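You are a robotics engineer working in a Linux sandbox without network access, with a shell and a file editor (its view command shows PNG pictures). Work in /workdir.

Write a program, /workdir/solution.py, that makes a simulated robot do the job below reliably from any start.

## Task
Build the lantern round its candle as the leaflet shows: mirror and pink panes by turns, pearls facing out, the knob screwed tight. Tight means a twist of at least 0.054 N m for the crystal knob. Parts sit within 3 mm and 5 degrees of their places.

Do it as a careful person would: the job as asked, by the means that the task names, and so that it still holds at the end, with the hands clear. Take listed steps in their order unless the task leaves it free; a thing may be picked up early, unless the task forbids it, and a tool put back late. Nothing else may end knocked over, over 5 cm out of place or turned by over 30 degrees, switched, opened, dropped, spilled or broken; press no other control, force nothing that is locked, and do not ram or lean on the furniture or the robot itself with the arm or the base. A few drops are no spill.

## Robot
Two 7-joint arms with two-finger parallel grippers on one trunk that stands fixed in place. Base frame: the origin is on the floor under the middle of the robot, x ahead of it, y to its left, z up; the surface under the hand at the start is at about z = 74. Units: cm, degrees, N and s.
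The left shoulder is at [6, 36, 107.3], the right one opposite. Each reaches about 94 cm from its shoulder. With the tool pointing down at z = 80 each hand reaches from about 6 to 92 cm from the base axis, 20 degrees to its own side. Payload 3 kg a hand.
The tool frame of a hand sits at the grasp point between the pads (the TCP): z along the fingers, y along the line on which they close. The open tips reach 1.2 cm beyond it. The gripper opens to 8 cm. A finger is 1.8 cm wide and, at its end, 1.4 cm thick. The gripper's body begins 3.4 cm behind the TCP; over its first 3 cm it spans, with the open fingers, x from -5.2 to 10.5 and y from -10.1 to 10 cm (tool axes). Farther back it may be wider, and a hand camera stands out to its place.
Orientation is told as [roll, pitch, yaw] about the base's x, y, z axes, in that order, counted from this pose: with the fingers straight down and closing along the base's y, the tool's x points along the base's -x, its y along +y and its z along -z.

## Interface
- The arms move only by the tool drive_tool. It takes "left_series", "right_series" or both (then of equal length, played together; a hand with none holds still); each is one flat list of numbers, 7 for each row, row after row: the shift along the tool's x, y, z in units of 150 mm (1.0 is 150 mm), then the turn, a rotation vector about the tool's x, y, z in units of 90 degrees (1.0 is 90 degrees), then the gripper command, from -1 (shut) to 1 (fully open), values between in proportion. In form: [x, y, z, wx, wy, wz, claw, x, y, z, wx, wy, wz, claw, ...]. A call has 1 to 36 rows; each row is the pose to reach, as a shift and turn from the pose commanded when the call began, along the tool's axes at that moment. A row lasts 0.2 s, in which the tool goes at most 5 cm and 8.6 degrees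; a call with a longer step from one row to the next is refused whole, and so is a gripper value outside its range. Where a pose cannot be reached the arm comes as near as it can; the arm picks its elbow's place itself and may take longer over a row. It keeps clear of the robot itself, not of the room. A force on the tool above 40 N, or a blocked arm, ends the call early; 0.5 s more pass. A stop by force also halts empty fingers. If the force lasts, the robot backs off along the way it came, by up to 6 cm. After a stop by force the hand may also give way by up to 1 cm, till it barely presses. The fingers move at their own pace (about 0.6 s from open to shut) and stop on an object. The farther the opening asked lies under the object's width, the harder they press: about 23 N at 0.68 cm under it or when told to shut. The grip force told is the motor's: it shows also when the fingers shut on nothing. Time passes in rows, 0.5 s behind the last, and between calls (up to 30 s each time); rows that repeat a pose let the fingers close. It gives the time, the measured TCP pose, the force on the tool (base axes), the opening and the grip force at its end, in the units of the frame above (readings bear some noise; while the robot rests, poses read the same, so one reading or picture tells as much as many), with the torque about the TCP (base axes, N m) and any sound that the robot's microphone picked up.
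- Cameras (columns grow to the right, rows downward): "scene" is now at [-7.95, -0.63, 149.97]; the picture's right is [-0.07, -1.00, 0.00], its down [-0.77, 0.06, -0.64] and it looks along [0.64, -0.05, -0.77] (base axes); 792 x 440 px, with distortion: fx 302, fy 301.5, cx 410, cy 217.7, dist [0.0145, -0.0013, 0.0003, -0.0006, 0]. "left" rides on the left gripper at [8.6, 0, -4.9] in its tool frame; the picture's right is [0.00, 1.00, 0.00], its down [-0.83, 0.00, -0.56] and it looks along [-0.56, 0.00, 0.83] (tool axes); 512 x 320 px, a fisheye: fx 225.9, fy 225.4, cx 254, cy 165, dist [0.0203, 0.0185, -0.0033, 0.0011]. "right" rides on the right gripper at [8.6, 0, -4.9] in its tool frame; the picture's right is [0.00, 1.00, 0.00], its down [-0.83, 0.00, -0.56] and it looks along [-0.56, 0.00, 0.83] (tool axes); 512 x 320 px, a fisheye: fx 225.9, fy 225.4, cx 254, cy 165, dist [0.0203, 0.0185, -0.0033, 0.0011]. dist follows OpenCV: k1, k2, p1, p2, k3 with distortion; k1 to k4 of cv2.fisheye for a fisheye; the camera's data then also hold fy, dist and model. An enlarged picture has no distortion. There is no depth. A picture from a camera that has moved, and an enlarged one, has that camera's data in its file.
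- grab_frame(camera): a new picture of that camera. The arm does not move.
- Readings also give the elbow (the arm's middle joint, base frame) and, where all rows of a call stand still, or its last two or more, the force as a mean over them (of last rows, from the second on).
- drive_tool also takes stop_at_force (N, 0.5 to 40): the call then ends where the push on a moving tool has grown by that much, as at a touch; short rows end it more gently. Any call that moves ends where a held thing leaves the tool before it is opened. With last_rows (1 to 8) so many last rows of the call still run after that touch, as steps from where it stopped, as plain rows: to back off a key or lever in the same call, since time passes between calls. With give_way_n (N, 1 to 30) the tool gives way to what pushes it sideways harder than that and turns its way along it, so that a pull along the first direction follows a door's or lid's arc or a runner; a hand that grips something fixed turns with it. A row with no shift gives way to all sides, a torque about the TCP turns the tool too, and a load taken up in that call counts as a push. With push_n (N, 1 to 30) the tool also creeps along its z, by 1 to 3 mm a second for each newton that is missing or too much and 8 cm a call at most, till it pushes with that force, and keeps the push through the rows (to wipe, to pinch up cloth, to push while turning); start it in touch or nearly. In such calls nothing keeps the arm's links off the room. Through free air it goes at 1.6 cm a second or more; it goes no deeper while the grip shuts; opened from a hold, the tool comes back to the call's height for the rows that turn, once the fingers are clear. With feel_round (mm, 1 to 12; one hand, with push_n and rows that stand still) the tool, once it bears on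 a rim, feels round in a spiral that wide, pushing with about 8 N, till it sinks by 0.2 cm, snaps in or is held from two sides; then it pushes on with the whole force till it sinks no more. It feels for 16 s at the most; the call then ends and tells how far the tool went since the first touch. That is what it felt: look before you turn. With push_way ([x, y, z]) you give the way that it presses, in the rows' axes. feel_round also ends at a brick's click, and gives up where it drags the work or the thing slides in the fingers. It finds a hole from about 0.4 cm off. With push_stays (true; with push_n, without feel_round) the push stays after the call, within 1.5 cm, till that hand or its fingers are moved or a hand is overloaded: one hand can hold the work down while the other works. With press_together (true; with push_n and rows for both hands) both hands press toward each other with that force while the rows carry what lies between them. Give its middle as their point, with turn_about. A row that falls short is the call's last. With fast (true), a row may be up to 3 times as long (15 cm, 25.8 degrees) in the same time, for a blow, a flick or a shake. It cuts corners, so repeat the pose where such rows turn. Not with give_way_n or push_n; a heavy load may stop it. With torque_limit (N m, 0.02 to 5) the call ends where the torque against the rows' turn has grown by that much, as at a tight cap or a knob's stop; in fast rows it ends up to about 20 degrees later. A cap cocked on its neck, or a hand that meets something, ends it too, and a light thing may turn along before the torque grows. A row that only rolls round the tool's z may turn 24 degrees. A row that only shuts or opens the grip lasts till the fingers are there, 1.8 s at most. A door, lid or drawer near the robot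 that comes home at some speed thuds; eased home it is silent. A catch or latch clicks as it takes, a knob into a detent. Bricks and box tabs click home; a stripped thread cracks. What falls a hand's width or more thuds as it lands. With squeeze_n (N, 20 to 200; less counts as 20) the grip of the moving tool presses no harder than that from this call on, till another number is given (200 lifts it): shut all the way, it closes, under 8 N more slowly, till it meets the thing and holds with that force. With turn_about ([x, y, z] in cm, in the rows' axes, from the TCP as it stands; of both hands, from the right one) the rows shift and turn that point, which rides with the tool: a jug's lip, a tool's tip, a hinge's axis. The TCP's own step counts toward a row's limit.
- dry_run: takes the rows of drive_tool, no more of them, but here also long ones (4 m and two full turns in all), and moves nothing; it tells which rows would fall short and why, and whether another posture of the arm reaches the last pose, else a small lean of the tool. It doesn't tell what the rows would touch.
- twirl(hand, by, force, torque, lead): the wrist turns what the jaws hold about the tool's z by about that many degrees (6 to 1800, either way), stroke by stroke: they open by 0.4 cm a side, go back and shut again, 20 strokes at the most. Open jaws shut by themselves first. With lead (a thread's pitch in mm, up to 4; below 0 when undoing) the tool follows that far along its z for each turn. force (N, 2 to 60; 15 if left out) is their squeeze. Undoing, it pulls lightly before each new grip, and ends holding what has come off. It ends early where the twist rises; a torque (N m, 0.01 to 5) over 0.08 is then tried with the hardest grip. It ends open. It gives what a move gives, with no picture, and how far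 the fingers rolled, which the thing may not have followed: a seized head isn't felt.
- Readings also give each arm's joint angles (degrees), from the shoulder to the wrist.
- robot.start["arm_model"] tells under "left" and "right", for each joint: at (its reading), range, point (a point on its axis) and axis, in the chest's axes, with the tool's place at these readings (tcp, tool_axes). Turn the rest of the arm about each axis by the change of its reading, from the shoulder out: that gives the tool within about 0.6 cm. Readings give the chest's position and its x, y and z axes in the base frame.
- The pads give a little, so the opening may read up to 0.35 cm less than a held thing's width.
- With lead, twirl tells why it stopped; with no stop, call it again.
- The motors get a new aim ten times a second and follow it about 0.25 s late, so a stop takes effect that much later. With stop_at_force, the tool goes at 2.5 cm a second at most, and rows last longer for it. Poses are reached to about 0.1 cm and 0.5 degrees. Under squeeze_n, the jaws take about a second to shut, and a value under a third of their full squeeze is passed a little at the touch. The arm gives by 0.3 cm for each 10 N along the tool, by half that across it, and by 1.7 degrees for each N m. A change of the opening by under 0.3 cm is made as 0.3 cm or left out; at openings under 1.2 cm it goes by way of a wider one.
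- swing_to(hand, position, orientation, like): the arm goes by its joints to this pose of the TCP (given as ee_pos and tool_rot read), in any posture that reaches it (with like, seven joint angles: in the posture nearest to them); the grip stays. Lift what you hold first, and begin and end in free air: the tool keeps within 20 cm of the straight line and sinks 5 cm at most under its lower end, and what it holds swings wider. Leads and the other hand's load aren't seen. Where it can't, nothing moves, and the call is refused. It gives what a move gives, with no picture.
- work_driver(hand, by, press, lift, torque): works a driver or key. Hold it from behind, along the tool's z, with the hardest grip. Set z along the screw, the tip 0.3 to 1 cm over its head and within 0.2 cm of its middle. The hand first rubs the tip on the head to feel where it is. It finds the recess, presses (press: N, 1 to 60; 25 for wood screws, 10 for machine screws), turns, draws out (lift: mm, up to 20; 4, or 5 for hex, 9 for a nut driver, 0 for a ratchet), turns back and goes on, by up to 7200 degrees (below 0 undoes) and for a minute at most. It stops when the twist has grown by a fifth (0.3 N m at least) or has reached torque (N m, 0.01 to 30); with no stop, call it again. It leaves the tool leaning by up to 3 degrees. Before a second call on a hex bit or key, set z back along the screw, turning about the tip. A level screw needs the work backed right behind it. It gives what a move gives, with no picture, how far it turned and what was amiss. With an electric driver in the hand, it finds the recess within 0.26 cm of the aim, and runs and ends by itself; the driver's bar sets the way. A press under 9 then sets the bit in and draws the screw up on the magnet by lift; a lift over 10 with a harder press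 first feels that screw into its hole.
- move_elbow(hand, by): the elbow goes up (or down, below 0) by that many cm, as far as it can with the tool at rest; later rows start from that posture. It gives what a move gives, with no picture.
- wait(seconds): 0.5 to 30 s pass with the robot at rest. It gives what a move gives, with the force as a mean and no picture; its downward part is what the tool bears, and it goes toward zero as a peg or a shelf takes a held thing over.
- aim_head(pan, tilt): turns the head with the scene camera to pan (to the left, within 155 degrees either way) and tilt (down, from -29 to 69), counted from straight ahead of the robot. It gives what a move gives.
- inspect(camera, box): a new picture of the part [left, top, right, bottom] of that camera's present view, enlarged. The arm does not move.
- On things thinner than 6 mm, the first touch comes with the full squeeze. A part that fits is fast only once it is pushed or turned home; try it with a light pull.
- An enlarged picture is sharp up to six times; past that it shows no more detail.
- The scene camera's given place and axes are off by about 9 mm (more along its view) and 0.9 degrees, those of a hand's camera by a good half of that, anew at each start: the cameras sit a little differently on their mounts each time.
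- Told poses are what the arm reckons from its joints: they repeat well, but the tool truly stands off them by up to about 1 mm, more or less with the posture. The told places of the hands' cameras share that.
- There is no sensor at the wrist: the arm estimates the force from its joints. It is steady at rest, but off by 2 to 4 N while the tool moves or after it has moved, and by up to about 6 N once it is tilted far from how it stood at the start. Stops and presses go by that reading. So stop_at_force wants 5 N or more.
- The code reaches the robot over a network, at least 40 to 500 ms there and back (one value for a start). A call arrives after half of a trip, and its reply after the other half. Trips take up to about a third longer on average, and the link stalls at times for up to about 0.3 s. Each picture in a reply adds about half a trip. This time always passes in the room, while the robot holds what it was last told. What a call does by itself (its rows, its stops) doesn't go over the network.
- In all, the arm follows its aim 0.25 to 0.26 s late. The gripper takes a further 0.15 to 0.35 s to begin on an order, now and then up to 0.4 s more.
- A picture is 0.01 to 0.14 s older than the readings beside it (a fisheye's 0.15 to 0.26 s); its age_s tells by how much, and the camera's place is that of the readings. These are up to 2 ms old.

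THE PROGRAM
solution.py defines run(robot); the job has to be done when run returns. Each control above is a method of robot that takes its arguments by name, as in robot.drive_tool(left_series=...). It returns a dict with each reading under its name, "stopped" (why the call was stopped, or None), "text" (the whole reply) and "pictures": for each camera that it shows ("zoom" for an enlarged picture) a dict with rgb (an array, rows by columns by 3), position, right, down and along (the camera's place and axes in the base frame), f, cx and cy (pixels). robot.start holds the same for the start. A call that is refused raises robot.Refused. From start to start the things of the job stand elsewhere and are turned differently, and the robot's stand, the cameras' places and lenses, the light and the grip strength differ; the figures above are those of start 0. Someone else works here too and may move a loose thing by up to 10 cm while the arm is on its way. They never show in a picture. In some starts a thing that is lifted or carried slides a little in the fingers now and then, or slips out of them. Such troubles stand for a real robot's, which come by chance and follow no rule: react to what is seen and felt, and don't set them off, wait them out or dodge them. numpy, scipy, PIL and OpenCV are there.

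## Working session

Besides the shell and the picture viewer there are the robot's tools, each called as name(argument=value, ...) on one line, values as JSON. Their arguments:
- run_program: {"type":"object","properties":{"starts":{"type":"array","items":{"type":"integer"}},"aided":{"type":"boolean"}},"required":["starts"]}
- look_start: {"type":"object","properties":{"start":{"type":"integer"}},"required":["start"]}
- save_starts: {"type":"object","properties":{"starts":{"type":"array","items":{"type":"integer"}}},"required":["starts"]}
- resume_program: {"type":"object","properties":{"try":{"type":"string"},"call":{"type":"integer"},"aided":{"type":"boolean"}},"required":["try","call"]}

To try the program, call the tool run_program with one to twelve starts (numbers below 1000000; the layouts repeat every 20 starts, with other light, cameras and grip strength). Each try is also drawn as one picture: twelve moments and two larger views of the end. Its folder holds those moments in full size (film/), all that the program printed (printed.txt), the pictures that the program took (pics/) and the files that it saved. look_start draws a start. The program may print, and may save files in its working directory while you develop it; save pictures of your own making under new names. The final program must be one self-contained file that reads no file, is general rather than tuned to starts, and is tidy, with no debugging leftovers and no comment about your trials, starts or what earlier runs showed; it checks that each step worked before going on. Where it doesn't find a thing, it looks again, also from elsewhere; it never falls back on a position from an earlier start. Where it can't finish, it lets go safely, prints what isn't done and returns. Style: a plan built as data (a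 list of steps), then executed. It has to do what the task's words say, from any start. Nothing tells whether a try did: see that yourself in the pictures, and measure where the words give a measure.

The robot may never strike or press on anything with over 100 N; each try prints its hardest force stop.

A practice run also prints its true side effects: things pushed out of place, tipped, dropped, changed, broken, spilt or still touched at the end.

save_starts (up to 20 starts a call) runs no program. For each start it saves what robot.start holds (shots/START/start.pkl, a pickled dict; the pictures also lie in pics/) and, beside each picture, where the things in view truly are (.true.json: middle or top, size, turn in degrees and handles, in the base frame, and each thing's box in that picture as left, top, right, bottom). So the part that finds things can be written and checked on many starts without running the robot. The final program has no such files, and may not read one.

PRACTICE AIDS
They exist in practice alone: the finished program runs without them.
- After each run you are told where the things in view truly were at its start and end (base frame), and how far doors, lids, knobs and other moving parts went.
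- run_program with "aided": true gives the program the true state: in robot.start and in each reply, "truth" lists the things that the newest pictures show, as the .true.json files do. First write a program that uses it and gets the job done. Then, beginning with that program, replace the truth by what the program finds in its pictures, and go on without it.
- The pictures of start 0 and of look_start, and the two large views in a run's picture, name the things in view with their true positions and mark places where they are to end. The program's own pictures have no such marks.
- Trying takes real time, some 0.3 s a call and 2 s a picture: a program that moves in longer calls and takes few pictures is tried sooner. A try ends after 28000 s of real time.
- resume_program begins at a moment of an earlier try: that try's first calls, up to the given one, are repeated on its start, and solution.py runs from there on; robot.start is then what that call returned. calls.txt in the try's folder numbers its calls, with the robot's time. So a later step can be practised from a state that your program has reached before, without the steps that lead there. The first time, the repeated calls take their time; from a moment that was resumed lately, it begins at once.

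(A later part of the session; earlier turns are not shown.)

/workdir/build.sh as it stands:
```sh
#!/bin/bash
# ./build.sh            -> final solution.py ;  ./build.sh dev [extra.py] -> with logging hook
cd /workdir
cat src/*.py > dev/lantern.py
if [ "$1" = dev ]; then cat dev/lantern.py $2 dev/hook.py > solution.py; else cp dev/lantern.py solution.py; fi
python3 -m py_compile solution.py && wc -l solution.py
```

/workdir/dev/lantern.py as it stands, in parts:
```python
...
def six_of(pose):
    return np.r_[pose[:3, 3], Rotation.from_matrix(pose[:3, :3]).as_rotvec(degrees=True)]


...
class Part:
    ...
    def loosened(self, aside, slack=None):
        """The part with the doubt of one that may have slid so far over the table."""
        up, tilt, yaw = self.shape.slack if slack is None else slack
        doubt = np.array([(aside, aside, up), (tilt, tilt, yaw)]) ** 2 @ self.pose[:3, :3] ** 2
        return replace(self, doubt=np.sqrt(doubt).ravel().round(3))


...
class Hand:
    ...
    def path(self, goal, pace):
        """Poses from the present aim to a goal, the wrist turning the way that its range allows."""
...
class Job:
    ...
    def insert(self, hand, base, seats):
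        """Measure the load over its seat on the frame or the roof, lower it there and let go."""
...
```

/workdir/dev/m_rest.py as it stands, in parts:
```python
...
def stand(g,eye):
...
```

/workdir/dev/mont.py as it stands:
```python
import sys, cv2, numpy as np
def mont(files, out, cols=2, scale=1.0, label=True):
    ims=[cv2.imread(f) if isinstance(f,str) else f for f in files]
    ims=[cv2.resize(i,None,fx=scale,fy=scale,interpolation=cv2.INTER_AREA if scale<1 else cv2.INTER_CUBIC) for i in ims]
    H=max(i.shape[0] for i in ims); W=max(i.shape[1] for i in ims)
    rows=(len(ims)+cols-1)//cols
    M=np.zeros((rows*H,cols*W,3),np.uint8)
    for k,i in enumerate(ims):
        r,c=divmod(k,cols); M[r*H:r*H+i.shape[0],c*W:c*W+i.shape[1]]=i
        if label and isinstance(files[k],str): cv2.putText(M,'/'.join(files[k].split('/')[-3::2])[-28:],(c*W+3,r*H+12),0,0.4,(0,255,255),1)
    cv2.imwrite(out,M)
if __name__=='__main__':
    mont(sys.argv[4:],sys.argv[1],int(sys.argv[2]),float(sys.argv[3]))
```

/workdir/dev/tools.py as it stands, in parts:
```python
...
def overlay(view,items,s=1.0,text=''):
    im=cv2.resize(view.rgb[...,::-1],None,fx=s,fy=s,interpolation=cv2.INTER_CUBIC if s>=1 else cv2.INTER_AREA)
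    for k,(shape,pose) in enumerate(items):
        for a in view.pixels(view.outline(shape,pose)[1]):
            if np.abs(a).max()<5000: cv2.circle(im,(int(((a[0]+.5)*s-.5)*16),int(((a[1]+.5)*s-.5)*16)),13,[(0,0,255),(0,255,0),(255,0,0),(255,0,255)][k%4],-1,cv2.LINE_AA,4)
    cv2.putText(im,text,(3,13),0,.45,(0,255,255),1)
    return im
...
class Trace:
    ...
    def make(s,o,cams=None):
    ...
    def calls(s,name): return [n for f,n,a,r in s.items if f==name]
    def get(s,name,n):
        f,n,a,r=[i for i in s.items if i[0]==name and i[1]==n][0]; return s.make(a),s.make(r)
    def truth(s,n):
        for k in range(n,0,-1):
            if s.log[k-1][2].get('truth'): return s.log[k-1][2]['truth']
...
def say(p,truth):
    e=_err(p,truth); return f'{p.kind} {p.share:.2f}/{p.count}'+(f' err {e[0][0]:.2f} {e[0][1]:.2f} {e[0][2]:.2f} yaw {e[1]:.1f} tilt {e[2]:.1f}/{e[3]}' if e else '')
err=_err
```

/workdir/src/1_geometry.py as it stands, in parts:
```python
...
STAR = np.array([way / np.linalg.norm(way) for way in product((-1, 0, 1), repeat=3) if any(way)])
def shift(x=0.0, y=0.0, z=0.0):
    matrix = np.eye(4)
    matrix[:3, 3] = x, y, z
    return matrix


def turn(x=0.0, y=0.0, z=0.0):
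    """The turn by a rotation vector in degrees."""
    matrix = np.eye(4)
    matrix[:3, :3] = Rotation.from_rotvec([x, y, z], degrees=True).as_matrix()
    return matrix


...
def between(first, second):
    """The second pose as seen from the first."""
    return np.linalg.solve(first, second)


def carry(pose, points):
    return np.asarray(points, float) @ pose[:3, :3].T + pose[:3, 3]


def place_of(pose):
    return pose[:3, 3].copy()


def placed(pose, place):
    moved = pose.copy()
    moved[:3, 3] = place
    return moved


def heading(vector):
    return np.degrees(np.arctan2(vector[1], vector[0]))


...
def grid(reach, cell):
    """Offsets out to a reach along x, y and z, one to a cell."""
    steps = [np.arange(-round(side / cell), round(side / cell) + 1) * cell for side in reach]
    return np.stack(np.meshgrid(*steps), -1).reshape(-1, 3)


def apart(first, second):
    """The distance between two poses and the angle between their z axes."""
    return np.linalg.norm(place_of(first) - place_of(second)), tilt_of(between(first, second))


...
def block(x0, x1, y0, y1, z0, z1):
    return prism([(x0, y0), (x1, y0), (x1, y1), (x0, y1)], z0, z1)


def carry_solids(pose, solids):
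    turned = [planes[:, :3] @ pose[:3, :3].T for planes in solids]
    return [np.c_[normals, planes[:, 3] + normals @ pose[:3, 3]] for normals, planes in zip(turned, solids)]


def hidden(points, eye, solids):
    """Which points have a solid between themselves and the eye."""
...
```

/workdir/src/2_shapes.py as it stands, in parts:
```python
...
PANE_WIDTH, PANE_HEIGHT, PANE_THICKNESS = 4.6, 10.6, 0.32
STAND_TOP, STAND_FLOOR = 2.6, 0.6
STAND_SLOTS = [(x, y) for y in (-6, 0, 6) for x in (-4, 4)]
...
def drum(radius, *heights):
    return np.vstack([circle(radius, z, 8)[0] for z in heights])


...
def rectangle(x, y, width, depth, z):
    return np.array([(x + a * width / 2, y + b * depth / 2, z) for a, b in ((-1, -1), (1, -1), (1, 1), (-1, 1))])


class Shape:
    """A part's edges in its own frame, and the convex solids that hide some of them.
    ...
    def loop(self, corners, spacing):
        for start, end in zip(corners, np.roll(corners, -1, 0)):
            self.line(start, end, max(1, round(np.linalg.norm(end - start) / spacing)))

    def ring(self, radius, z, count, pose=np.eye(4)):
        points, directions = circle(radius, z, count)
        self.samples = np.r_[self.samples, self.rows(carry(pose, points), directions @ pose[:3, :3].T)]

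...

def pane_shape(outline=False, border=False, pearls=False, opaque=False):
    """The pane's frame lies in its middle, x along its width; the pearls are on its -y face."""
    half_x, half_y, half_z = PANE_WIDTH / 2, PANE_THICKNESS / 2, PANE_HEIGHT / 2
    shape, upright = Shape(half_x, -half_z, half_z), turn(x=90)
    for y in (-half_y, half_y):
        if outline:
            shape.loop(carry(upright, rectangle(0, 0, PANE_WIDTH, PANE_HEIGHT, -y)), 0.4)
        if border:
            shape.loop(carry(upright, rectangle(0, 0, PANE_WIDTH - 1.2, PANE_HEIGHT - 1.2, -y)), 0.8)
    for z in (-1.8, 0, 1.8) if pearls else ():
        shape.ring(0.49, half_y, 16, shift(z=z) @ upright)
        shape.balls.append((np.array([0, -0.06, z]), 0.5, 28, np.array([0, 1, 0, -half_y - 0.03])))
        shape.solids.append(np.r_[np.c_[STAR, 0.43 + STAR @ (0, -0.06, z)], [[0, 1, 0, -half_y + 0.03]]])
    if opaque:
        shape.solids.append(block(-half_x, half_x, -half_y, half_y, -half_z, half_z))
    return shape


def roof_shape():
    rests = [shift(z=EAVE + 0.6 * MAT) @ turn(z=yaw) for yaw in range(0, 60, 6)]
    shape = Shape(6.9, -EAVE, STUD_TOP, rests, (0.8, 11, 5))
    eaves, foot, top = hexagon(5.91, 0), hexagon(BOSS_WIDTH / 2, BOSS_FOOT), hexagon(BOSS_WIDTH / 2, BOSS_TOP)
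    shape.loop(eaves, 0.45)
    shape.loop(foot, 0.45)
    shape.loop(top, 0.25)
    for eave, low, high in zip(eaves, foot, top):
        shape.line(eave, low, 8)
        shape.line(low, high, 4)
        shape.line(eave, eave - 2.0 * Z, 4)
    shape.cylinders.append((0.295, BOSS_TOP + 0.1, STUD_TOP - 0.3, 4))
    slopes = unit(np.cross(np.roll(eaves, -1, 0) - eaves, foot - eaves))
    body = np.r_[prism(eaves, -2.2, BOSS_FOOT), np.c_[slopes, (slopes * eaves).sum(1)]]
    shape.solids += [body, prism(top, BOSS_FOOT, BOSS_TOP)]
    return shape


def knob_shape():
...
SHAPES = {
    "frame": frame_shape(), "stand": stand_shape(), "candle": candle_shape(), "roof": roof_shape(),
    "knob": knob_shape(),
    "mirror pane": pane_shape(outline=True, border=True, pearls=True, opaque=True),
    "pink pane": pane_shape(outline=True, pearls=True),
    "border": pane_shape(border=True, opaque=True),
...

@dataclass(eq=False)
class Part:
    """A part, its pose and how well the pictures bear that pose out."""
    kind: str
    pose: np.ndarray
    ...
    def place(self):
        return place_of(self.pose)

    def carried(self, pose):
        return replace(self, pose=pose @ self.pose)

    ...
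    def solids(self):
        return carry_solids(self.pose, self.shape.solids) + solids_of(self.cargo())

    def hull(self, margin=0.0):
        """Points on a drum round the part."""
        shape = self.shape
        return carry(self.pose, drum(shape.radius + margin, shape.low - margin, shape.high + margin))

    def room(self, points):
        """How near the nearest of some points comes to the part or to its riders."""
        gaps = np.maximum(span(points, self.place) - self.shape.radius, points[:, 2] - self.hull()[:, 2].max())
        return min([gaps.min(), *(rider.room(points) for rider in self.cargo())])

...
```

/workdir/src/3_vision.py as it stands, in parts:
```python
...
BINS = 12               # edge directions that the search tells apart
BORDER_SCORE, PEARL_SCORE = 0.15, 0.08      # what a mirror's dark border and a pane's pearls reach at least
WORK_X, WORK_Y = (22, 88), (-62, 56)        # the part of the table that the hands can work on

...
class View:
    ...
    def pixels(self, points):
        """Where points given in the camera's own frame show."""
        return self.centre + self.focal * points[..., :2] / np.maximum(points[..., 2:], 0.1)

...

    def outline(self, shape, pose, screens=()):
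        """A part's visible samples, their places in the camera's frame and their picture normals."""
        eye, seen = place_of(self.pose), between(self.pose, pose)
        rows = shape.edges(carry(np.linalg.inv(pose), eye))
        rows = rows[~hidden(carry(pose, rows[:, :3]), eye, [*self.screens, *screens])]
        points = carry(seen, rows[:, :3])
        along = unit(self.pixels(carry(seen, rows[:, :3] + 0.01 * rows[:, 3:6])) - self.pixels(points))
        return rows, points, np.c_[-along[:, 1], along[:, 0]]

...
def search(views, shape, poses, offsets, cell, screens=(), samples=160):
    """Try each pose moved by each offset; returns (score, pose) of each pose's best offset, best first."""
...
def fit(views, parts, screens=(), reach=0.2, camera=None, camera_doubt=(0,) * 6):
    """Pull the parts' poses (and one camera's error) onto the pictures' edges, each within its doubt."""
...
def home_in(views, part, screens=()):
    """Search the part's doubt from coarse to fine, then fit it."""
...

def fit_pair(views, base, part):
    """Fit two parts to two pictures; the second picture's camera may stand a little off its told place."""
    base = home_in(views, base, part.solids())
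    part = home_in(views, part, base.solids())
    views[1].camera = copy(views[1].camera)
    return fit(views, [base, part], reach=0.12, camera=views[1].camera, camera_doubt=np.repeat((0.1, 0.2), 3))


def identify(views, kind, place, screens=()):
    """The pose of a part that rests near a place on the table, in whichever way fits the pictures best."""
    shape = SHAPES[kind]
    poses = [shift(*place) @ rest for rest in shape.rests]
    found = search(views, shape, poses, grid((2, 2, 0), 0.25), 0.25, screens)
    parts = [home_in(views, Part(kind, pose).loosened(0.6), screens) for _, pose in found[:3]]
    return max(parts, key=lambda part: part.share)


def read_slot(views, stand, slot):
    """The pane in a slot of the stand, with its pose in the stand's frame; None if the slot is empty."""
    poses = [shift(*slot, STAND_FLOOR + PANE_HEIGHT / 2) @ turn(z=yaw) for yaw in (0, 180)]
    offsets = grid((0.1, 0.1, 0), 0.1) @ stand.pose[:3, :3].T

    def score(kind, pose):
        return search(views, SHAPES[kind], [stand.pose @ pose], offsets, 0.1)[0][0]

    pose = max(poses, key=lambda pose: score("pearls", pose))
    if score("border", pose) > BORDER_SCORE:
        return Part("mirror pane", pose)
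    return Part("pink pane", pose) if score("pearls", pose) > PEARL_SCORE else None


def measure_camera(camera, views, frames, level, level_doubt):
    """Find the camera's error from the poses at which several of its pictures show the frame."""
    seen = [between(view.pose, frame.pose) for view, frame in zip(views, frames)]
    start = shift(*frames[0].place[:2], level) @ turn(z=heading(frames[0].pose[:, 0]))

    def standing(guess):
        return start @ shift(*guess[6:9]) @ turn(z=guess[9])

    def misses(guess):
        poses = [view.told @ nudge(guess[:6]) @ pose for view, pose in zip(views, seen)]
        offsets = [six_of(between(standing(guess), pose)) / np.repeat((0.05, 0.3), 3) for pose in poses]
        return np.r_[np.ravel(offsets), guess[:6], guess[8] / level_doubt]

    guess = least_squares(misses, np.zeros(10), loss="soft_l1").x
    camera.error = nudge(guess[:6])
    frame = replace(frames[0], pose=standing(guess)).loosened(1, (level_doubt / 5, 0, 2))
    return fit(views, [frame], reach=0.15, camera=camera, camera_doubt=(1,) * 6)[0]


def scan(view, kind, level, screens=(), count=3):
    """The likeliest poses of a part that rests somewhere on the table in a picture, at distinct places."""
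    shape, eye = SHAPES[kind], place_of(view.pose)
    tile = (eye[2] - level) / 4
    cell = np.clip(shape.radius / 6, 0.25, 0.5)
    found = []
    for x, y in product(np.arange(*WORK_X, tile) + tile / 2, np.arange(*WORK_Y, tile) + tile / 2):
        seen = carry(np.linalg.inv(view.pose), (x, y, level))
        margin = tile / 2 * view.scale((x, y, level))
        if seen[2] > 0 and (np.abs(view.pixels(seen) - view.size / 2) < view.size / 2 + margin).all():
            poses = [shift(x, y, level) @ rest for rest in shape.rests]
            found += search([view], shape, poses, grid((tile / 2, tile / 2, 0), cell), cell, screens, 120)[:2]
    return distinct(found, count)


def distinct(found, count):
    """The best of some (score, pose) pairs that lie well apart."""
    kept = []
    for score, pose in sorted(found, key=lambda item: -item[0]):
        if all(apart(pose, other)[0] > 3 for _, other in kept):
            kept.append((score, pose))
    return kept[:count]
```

```bash
cd /workdir && python3 - <<'E'
import re
def sub(path, old, new, count=1):
    s=open(path).read(); assert s.count(old)>=1,(path,old[:60]); open(path,'w').write(s.replace(old,new,count))
def between_(path, a, b, new):
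    s=open(path).read(); i=s.index(a); j=s.index(b,i) if b else len(s); open(path,'w').write(s[:i]+new+s[j:])

# ---- geometry
sub('src/1_geometry.py','''def heading(vector):''','''def lifted(pose, height):
    return placed(pose, [*pose[:2, 3], height])


def heading(vector):''')

# ---- shapes
between_('src/2_shapes.py','def pane_shape(','def roof_shape','''def pane_shape(outline=True, mirror=False):
    """The pane's frame lies in its middle, x along its width; the pearls are on its -y face."""
    half_x, half_y, half_z = PANE_WIDTH / 2, PANE_THICKNESS / 2, PANE_HEIGHT / 2
    shape, upright = Shape(half_x, -half_z, half_z), turn(x=90)
    for y in (-half_y, half_y):
        if outline:
            shape.loop(carry(upright, rectangle(0, 0, PANE_WIDTH, PANE_HEIGHT, -y)), 0.4)
        if mirror:
            shape.loop(carry(upright, rectangle(0, 0, PANE_WIDTH - 1.2, PANE_HEIGHT - 1.2, -y)), 0.8)
    for z in PEARL_HEIGHTS:
        shape.ring(0.49, half_y, 16, shift(z=z) @ upright)
        shape.balls.append((np.array([0, -0.06, z]), 0.5, 28, np.array([0, 1, 0, -half_y - 0.03])))
        shape.solids.append(np.r_[np.c_[STAR, 0.43 + STAR @ (0, -0.06, z)], [[0, 1, 0, -half_y + 0.03]]])
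    if mirror:
        shape.solids.append(block(-half_x, half_x, -half_y, half_y, -half_z, half_z))
    return shape


''')
sub('src/2_shapes.py','STAND_TOP, STAND_FLOOR','PEARL_HEIGHTS = (-1.8, 0, 1.8)      # over the pane\'s middle\nSTAND_TOP, STAND_FLOOR')
between_('src/2_shapes.py','    "knob": knob_shape(),','}\n\n\n@dataclass','''    "knob": knob_shape(), "mirror pane": pane_shape(mirror=True), "pink pane": pane_shape(),
    "pearls": pane_shape(outline=False),
''')
between_('src/2_shapes.py','    def hull(self','    def room(self','''    def hull(self, margin=0.0):
        """Points on a drum round the part."""
        shape, up = self.shape, min(margin, 2)
        return carry(self.pose, drum(shape.radius + margin, shape.low - up, shape.high + up))

''')

# ---- vision
sub('src/3_vision.py','''BORDER_SCORE, PEARL_SCORE = 0.15, 0.08      # what a mirror's dark border and a pane's pearls reach at least
WORK_X, WORK_Y = (22, 88), (-62, 56)        # the part of the table that the hands can work on''',
'''RIM_WHITENESS = 1.05    # a mirror's rim is at least this bright, compared with the stand
PEARL_SCORE = 0.21      # the least that the search makes of a pink pane's pearls
WORK_X, WORK_Y = (24, 84), (-62, 56)        # the part of the table that the hands can work on''')
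sub('src/3_vision.py','''    def outline(self, shape''','''    def colours(self, points):
        at = self.pixels(carry(np.linalg.inv(self.pose), points)).astype(np.float32)
        return cv2.remap(self.rgb, at[None, :, 0], at[None, :, 1], cv2.INTER_LINEAR)[0]

    def outline(self, shape''')
between_('src/3_vision.py','def fit_pair(','def identify','''def fit_pair(views, base, part):
    """Fit two parts to a picture from each hand.

    The arms' reckonings differ a little, so the second camera is first moved till it sees the
    base where the first one does.
    """
    own, base = (home_in([view], base, part.solids()) for view in views)
    camera = views[1].camera = copy(views[1].camera)
    if own.share * own.count > 75:
        camera.error = between(views[1].told, own.pose @ between(base.pose, views[1].pose))
        base = own
    part = home_in(views, part, base.solids())
    return fit(views, [base, part], reach=0.1, camera=camera, camera_doubt=np.repeat((0.05, 0.1), 3))


''')
between_('src/3_vision.py','def read_slot(','def measure_camera','''def read_slot(views, stand, slot):
    """The pane in a slot of the stand, with its pose in the stand's frame; None if the slot is empty."""
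    wood = carry(stand.pose, np.linspace(-8, 8, 17)[:, None] * Y + STAND_TOP * Z)

    def whiteness(view, points):
        return view.colours(points).min(1) / np.median(view.colours(wood).mean(1))

    def pearliness(pose):
        pearls = carry(stand.pose @ pose, [(0, -0.42, z) for z in PEARL_HEIGHTS])
        glass = carry_solids(stand.pose @ pose, SHAPES["mirror pane"].solids[-1:])
        return max(np.median(whiteness(view, pearls) * ~hidden(pearls, place_of(view.pose), glass)) for view in views)

    pose = max((shift(*slot, STAND_FLOOR + PANE_HEIGHT / 2) @ turn(z=yaw) for yaw in (0, 180)), key=pearliness)
    rim = carry(stand.pose @ pose, np.linspace(-2, 2, 15)[:, None] * X + PANE_HEIGHT / 2 * Z)
    if np.median([whiteness(view, rim) for view in views]) > RIM_WHITENESS:
        return Part("mirror pane", pose)
    score, _ = search(views, SHAPES["pearls"], [stand.pose @ pose], grid((0.1, 0.1, 0), 0.1), 0.1)[0]
    return Part("pink pane", pose) if score > PEARL_SCORE else None


''')
between_('src/3_vision.py','def scan(','def distinct','''def scan(view, kind, middle, reach, screens=()):
    """The likeliest poses (with scores) of a part that rests on the table within reach of a place."""
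    shape, level = SHAPES[kind], middle[2]
    low, high = np.clip([middle[:2] - reach, middle[:2] + reach], *np.transpose([WORK_X, WORK_Y]))
    counts = np.ceil((high - low + 0.1) / (view.pose[2, 3] - level) * 4)
    tile, cell = (high - low) / counts, np.clip(shape.radius / 6, 0.25, 0.5)
    found = []
    for index in product(*map(np.arange, counts)):
        poses = [shift(*low + tile * np.add(index, 0.5), level) @ rest for rest in shape.rests]
        found += search([view], shape, poses, grid((*tile / 2, 0), cell), cell, screens, 120)[:2]
    return found


''')
between_('src/3_vision.py','def distinct',None,'''def likeliest(found, count=3):
    """The best poses among some (score, pose) pairs that lie well apart."""
    kept = []
    for _, pose in sorted(found, key=lambda item: -item[0]):
        if all(apart(pose, other)[0] > 2 for other in kept):
            kept.append(pose)
    return kept[:count]


''')
E
cat > /tmp/a6.py <<'E'
import sys; sys.path.insert(0,'/workdir/dev')
from tools import *
for k in map(int,sys.argv[1:]):
    T=Trace(f'013_start{k}')
    seen=set()
    for f,n,a,r in T.items:
        if f=='scan' and n>9 and n not in seen:
            seen.add(n); view,kind,level,screens=T.make(a)[:4]; tr=T.truth(n)
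            name={'frame':'lantern frame','stand':'pane stand','candle':'pillar candle','roof':'lantern roof','knob':'crystal knob'}[kind]
            o=[o for o in tr if o['name']==name]
            d=view.pose[:3,2]; mid=place_of(view.pose)+d*(level-view.pose[2,3])/d[2]
            if not o: continue
            mid=np.r_[np.array(o[0]['centre'][:2])+(4,-3),level]
            t=time.time(); found=scan(view,kind,mid,13,screens); 
            sc={id(p):s for s,p in found}
            print(k,n,kind,f'f {view.focal:.0f} {time.time()-t:.1f}s',*[f"{sc[id(p)]:.2f}@{(place_of(p)-o[0]['centre'])[:2].round(1)}" for p in likeliest(found)])
    for n in sorted(set(T.calls('read_slot')))[:2]:
        (views,stand,slot),r=T.get('read_slot',n); tr=T.truth(n)
        ps=[read_slot(views,stand,s) for s in STAND_SLOTS]
        print(k,n,[say(p.carried(stand.pose),tr).split('err')[0][:1]+f'{np.linalg.norm(err(p.carried(stand.pose),tr)[0]):.1f}/{err(p.carried(stand.pose),tr)[1]:.0f}' if p else '-' for p in ps])
E
./build.sh dev dev/trace.py; python3 /tmp/a6.py 33 34 35 36 > /tmp/o1 & python3 /tmp/a6.py 37 38 39 40 > /tmp/o2; wait; cat /tmp/o1 /tmp/o2
```

```text
1438 solution.py
33 11 frame f 177 0.4s 0.23@[ 0.6 -0.5] 0.12@[-1.1 -1.5] 0.11@[-1.1  1.2]
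33 35 frame f 181 0.4s 0.33@[ 0.1 -0.5] 0.14@[3.1 1.2] 0.12@[14.4  7.7]
33 59 candle f 293 0.2s 0.62@[ 0.6 -0. ] 0.20@[  4.8 -12. ] 0.18@[-0.5  4.5]
33 98 stand f 164 1.2s 0.36@[-0.2 -0.2] 0.21@[-3.2 -0.2] 0.20@[5.8 0.8]
33 381 stand f 164 1.8s 0.49@[-0.2 -0.2] 0.24@[-6.2 -0.8] 0.23@[5.8 0.8]
33 400 stand f 165 1.8s 0.49@[-0.2 -0.2] 0.25@[-6.2 -0.8] 0.23@[5.8 0.8]
33 419 stand f 164 1.8s 0.49@[-0.2 -0.2] 0.25@[-6.2 -0.8] 0.23@[5.8 0.8]
33 437 stand f 164 1.8s 0.49@[-0.2 -0.2] 0.24@[-6.2 -0.8] 0.23@[5.8 0.8]
33 114 ['p0.1/1', 'm0.1/1', 'p0.0/1', 'm0.1/1', 'p0.0/1', 'm0.1/1']
33 397 ['-', '-', '-', '-', '-', '-']
34 10 frame f 180 0.4s 0.33@[-0.4  0. ] 0.13@[2.6 1.2] 0.10@[ 9.5 -3. ]
34 33 frame f 174 0.4s 0.22@[-0.4  0. ] 0.07@[ 1.1 -9.2] 0.07@[-3.8 -9.2]
34 56 candle f 274 0.2s 0.65@[0.2 0. ] 0.22@[12.3 -1.5] 0.20@[6.6 3.4]
34 95 stand f 139 1.1s 0.27@[-0.2 -0.2] 0.18@[-3.2 -0.2] 0.15@[ 5.8 -0.2]
34 110 ['p0.2/-1', 'm0.2/-1', 'p0.1/-1', 'm0.2/-1', 'p0.1/-1', 'm0.1/-1']
35 10 frame f 175 0.4s 0.27@[-0.7  0. ] 0.10@[8.2 4.2] 0.09@[ 0.  -9.2]
35 35 frame f 170 0.4s 0.23@[0.  0.5] 0.10@[  1.  -15.7] 0.09@[ -9.2 -15.7]
35 40 frame f 169 0.4s 0.24@[-0.5  0.5] 0.10@[  0.5 -15.7] 0.09@[ -9.2 -15.7]
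35 45 frame f 170 0.4s 0.22@[-0.5  0.5] 0.10@[  1.  -16.2] 0.09@[ -9.2 -15.7]
36 11 frame f 181 0.4s 0.31@[-1.2 -0.5] 0.14@[9.2 1. ] 0.13@[10.7 10.2]
36 36 frame f 180 0.4s 0.28@[ 0.3 -0.5] 0.14@[ 4.7 -1.5] 0.14@[9.7 1. ]
36 60 candle f 264 0.2s 0.67@[-0.1 -0. ] 0.27@[11.9  2.7] 0.21@[10. -9.]
36 100 stand f 136 1.1s 0.33@[-0.2 -0.2] 0.22@[-3.2  0.2] 0.20@[ 5.8 -0.8]
36 115 ['p0.1/-1', 'm0.1/-1', 'p0.1/-1', 'm0.1/-1', 'p0.2/-1', 'm0.1/-1']
37 10 frame f 180 0.4s 0.25@[-0.2 -0.5] 0.13@[  2.5 -14.2] 0.11@[  1.  -10.2]
37 15 frame f 180 0.4s 0.24@[-0.2 -0.5] 0.12@[  2.5 -14.2] 0.11@[  1.5 -10.2]
37 20 frame f 177 0.4s 0.24@[-0.2 -0.5] 0.12@[  2.5 -13.7] 0.11@[  0.5 -10.2]
38 11 frame f 179 0.4s 0.28@[-0.2 -0.5] 0.12@[0.  1.7] 0.10@[ 9.2 -3.5]
38 34 frame f 174 0.4s 0.28@[-0.5  0. ] 0.09@[2.5 1.2] 0.08@[ 1.  -9.7]
38 58 candle f 274 0.2s 0.62@[0.2 0. ] 0.18@[10.8  4.2] 0.17@[1.  2.3]
38 97 stand f 162 1.1s 0.30@[-0.3 -0.2] 0.19@[-3.2  0.2] 0.17@[-0.3 -3.2]
38 112 ['p0.0/1', 'm0.1/1', 'p0.0/1', 'm0.1/1', 'p0.1/1', 'm0.1/1']
39 10 frame f 176 0.4s 0.25@[-0.7 -0.5] 0.11@[3.  1.2] 0.11@[-1.2  1.7]
39 36 frame f 182 0.4s 0.29@[-0.5  0.5] 0.13@[17.2  5.2] 0.10@[ 9.2 -2.5]
39 60 candle f 265 0.2s 0.55@[-0.1  0. ] 0.16@[4.4 2.3] 0.16@[-0.9  4.2]
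39 99 stand f 140 1.2s 0.34@[-0.2 -0.2] 0.22@[-3.2 -0.8] 0.20@[5.8 1.2]
39 294 roof f 178 0.4s 0.29@[-0.1 -0.5] 0.12@[-0.1 -7.2] 0.11@[-2.9 -7.2]
39 340 knob f 325 2.0s 0.38@[-0.   0.2] 0.23@[-4.1  8.4] 0.18@[-0.9 -4.9]
39 350 knob f 324 2.0s 0.33@[ 0.5 -0. ] 0.25@[-4.1  8.4] 0.19@[-0.9 -4.9]
39 366 knob f 324 1.9s 0.35@[-0.   0.2] 0.24@[-4.1  8.4] 0.19@[-0.3 -6. ]
39 381 knob f 323 1.9s 0.37@[-0.   0.2] 0.25@[-4.4  8.4] 0.19@[-0.6 -3.3]
39 396 knob f 322 1.9s 0.36@[-0.   0.2] 0.26@[-4.1  8.4] 0.19@[-0.9 -4.9]
39 114 ['p0.1/-0', 'm0.1/-0', 'p0.1/-0', 'm0.1/-0', 'p0.1/-0', 'm0.1/-0']
40 10 frame f 181 0.4s 0.31@[-0.5 -0.5] 0.14@[ -3.7 -14.2] 0.13@[0.5 2.2]
40 15 frame f 181 0.4s 0.34@[-0.5 -0.5] 0.14@[ -3.7 -14.2] 0.13@[-0.2  2.2]
40 20 frame f 182 0.4s 0.34@[-0.5 -0.5] 0.14@[ -3.7 -14.2] 0.14@[0.  2.2]
```

```bash
cd /workdir && cat > /tmp/a7.py <<'E'
import sys; sys.path.insert(0,'/workdir/dev')
from tools import *
for k in map(int,sys.argv[1:]):
    T=Trace(f'013_start{k}'); last=None
    for n in T.calls('fit_pair'):
        (views,base,part),(b0,p0)=T.get('fit_pair',n); tr=T.truth(n)
        if part.doubt[2]!=0.8: last=n; continue
        (v2,b2,_),_=T.get('fit_pair',last)
        b,p=fit_pair(v2,b2,part)
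        b1,p1=fit_pair(views,base,part)
        f=lambda b,p:six_of(between(b.pose@between(base.pose,part.pose),p.pose))
        print(k,n,part.kind[:6],f'empty {p.share:.2f}/{p.count}',f(b,p),f' full {p1.share:.2f}/{p1.count}',f(b1,p1))
E
python3 /tmp/a7.py 33 34 36 > /tmp/o1 & python3 /tmp/a7.py 38 39 > /tmp/o2; wait; cat /tmp/o1 /tmp/o2
```

```text
33 93 candle empty 0.44/203 [ 0.11 -0.33  0.21 -2.72 -1.12  0.32]  full 0.82/202 [ 0.06 -0.    0.02 -0.08  0.09  0.31]
33 147 mirror empty 0.55/129 [-0.06 -0.32 -0.74 -0.16  0.25 -0.01]  full 0.83/149 [-0.05  0.06 -0.    0.71  0.25 -1.4 ]
33 261 mirror empty 0.48/132 [-0.15 -0.31 -0.37 -1.58  1.76 -0.03]  full 0.86/140 [-0.07 -0.01 -0.01 -0.01  0.56  0.78]
33 290 mirror empty 0.45/268 [-0.2  -0.36  0.14  0.89 -0.66 -0.2 ]  full 0.90/237 [ 0.01 -0.02 -0.   -0.01  0.02 -0.14]
33 319 pink p empty 0.59/145 [-0.03 -0.2  -0.87 -0.12  2.38 -0.23]  full 0.77/195 [ 0.01  0.01  0.02 -0.18 -0.   -0.22]
33 349 pink p empty 0.58/204 [ 0.07 -0.24 -0.75 -0.87  0.42 -0.29]  full 0.78/224 [-0.01  0.02 -0.08 -0.33 -0.29 -0.26]
33 378 pink p empty 0.77/105 [-0.19  0.04 -0.65  0.21 -1.17 -0.21]  full 0.74/152 [-0.07  0.05  0.17 -0.12 -0.79 -0.21]
34 90 candle empty 0.40/202 [ 0.26 -0.11 -0.8  -0.99  0.09 -0.07]  full 0.68/203 [ 0.04  0.04  0.07  1.25 -0.71 -0.1 ]
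34 138 mirror empty 0.40/119 [-0.18  0.27 -0.98  2.3   1.27  0.23]  full 0.79/146 [-0.04  0.05 -0.    0.07  0.11  0.18]
34 168 mirror empty 0.69/162 [ 0.35 -0.37 -0.81  0.1   0.77  0.21]  full 0.74/151 [ 0.07  0.07  0.06  0.77 -2.21  0.12]
34 200 mirror empty 0.45/214 [-0.04 -0.15 -0.85  2.34  0.46  0.2 ]  full 0.88/251 [-0.02  0.04 -0.   -0.   -0.29  0.24]
34 229 pink p empty 0.41/221 [ 0.45 -0.02 -0.7   0.39 -1.8   0.29]  full 0.81/194 [0.01 0.03 0.01 0.48 0.07 0.37]
34 260 pink p empty 0.60/368 [ 0.43 -0.36 -0.61 -0.22 -0.29  0.31]  full 0.72/212 [-0.05  0.03 -0.01 -0.12 -0.32  0.22]
36 94 candle empty 0.37/216 [-0.42 -0.05  0.35  1.44 -0.88 -0.1 ]  full 0.79/217 [-0.04  0.03  0.02  0.1   0.03 -0.11]
36 146 mirror empty 0.43/118 [-0.21 -0.32 -0.59  0.09  0.1   0.03]  full 0.93/143 [-0.06  0.04  0.01 -0.06  0.18  0.03]
36 176 mirror empty 0.60/286 [-0.48 -0.31 -0.62 -0.87 -1.26  0.06]  full 0.85/216 [-0.07 -0.03 -0.01 -0.02  0.02  0.02]
38 92 candle empty 0.53/203 [ 0.09 -0.28  0.26  1.89 -0.01  0.07]  full 0.81/202 [-0.01 -0.09  0.02 -0.3   0.08  0.09]
38 141 mirror empty 0.48/166 [-0.16  0.33 -0.6   0.11 -0.14 -0.01]  full 0.87/152 [-0.03  0.02  0.01  0.18  0.17 -0.03]
38 213 mirror empty 0.55/110 [-0.29 -0.02 -0.93 -0.41  0.73 -0.04]  full 0.88/145 [ 0.07  0.09 -0.02  0.66  0.12 -0.33]
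39 94 candle empty 0.46/186 [ 0.23 -0.06 -0.99  0.29  1.08  0.04]  full 0.82/202 [-0.08 -0.06  0.02 -0.08  0.24  0.07]
39 142 mirror empty 0.68/203 [-0.17  0.37 -0.67  0.38 -0.13 -0.06]  full 0.84/144 [ 0.02  0.02 -0.01  0.09 -0.04 -0.09]
39 171 mirror empty 0.61/117 [ 0.03 -0.04 -0.9   0.36  0.81 -0.07]  full 0.87/171 [ 0.03  0.08 -0.01  0.84 -0.24 -0.09]
39 200 mirror empty 0.55/209 [-0.1  -0.06 -0.99 -0.24  0.28 -0.07]  full 0.93/252 [ 0.05 -0.03 -0.01  0.09 -0.09 -0.04]
39 229 pink p empty 0.54/207 [-0.38 -0.01 -0.83  0.47  0.19 -0.09]  full 0.78/211 [-0.03 -0.02 -0.01  0.23 -0.26 -0.09]
39 258 pink p empty 0.52/249 [ 0.34 -0.08  0.36 -0.2  -2.2  -0.09]  full 0.78/216 [ 0.    0.   -0.01 -0.04 -0.06 -0.13]
39 289 pink p empty 0.69/196 [-0.06 -0.38 -0.92 -0.28 -0.77 -0.13]  full 0.79/151 [ 0.13  0.01 -0.04  0.56 -1.54  0.65]
39 336 roof empty 0.25/421 [-0.16  0.21 -0.31 -1.66 -0.24 -0.01]  full 0.87/422 [-0.03 -0.65  0.13 -0.17  0.17 -0.34]
```

```bash
cd /workdir && cat > /tmp/a8.py <<'E'
import sys; sys.path.insert(0,'/workdir/dev')
from tools import *
T=Trace('013_start39'); ims=[]
for n in (326,336):
    (views,base,part),(b0,p0)=T.get('fit_pair',n); tr=T.truth(n)
    print(n,'prior',say(base,tr))
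    for v in views:
        print(' ',v.camera.name,say(home_in([v],base,part.solids()),tr),'| z fixed',say(home_in([v],base.loosened(0.8,(0,0,5)),part.solids()),tr),'| part',say(home_in([v],part,base.solids()),tr))
        ims.append(overlay(v,[(base.shape,b0.pose),(part.shape,p0.pose)]))
    for bb in (base,base.loosened(0.8,(0,0,5))):
        (views,_,_),_=T.get('fit_pair',n)
        b,p=fit_pair(views,bb,part); print(say(b,tr),say(p,tr))
mont(ims,'m.png',4,0.8)
E
python3 /tmp/a8.py
```

```text
326 prior frame 0.92/380 err -0.09 0.12 0.06 yaw -0.3 tilt 0.0/0
  right frame 0.61/150 err -0.07 -0.22 -0.04 yaw -0.7 tilt 0.0/0 | z fixed frame 0.61/150 err -0.07 -0.23 0.06 yaw -0.7 tilt 0.0/0 | part roof 0.87/155 err -0.06 -0.13 0.09 yaw -0.3 tilt 0.8/1
  left frame 0.74/323 err -0.09 0.11 0.06 yaw -0.3 tilt 0.0/0 | z fixed frame 0.75/323 err -0.09 0.11 0.06 yaw -0.3 tilt 0.0/0 | part roof 0.85/183 err -0.06 0.18 0.11 yaw -0.0 tilt 0.6/1
frame 0.70/481 err -0.06 -0.23 0.00 yaw -0.7 tilt 0.0/0 roof 0.85/315 err -0.05 -0.11 0.08 yaw -0.4 tilt 0.6/1
frame 0.70/479 err -0.08 -0.22 0.06 yaw -0.7 tilt 0.0/0 roof 0.87/316 err -0.05 -0.14 0.11 yaw -0.4 tilt 0.6/1
336 prior frame 0.69/472 err -0.13 0.04 0.10 yaw -0.4 tilt 0.0/0
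  right frame 0.56/79 err -0.85 -0.09 -0.00 yaw -0.6 tilt 0.0/0 | z fixed frame 0.55/75 err -0.79 -0.10 0.10 yaw 0.4 tilt 0.0/0 | part roof 0.90/211 err -0.03 -0.16 0.13 yaw -0.4 tilt 0.1/0
  left frame 0.53/199 err -0.17 0.75 -0.04 yaw 0.2 tilt 0.0/0 | z fixed frame 0.47/206 err -0.18 0.88 0.10 yaw 0.4 tilt 0.0/0 | part roof 0.84/211 err -0.00 0.10 0.15 yaw -0.4 tilt 0.2/0
frame 0.54/218 err -0.23 0.60 -0.07 yaw -0.0 tilt 0.0/0 roof 0.87/422 err -0.02 -0.14 0.11 yaw -0.4 tilt 0.2/0
frame 0.47/216 err -0.24 0.73 0.10 yaw 0.2 tilt 0.0/0 roof 0.87/422 err -0.02 -0.14 0.11 yaw -0.4 tilt 0.2/0
```

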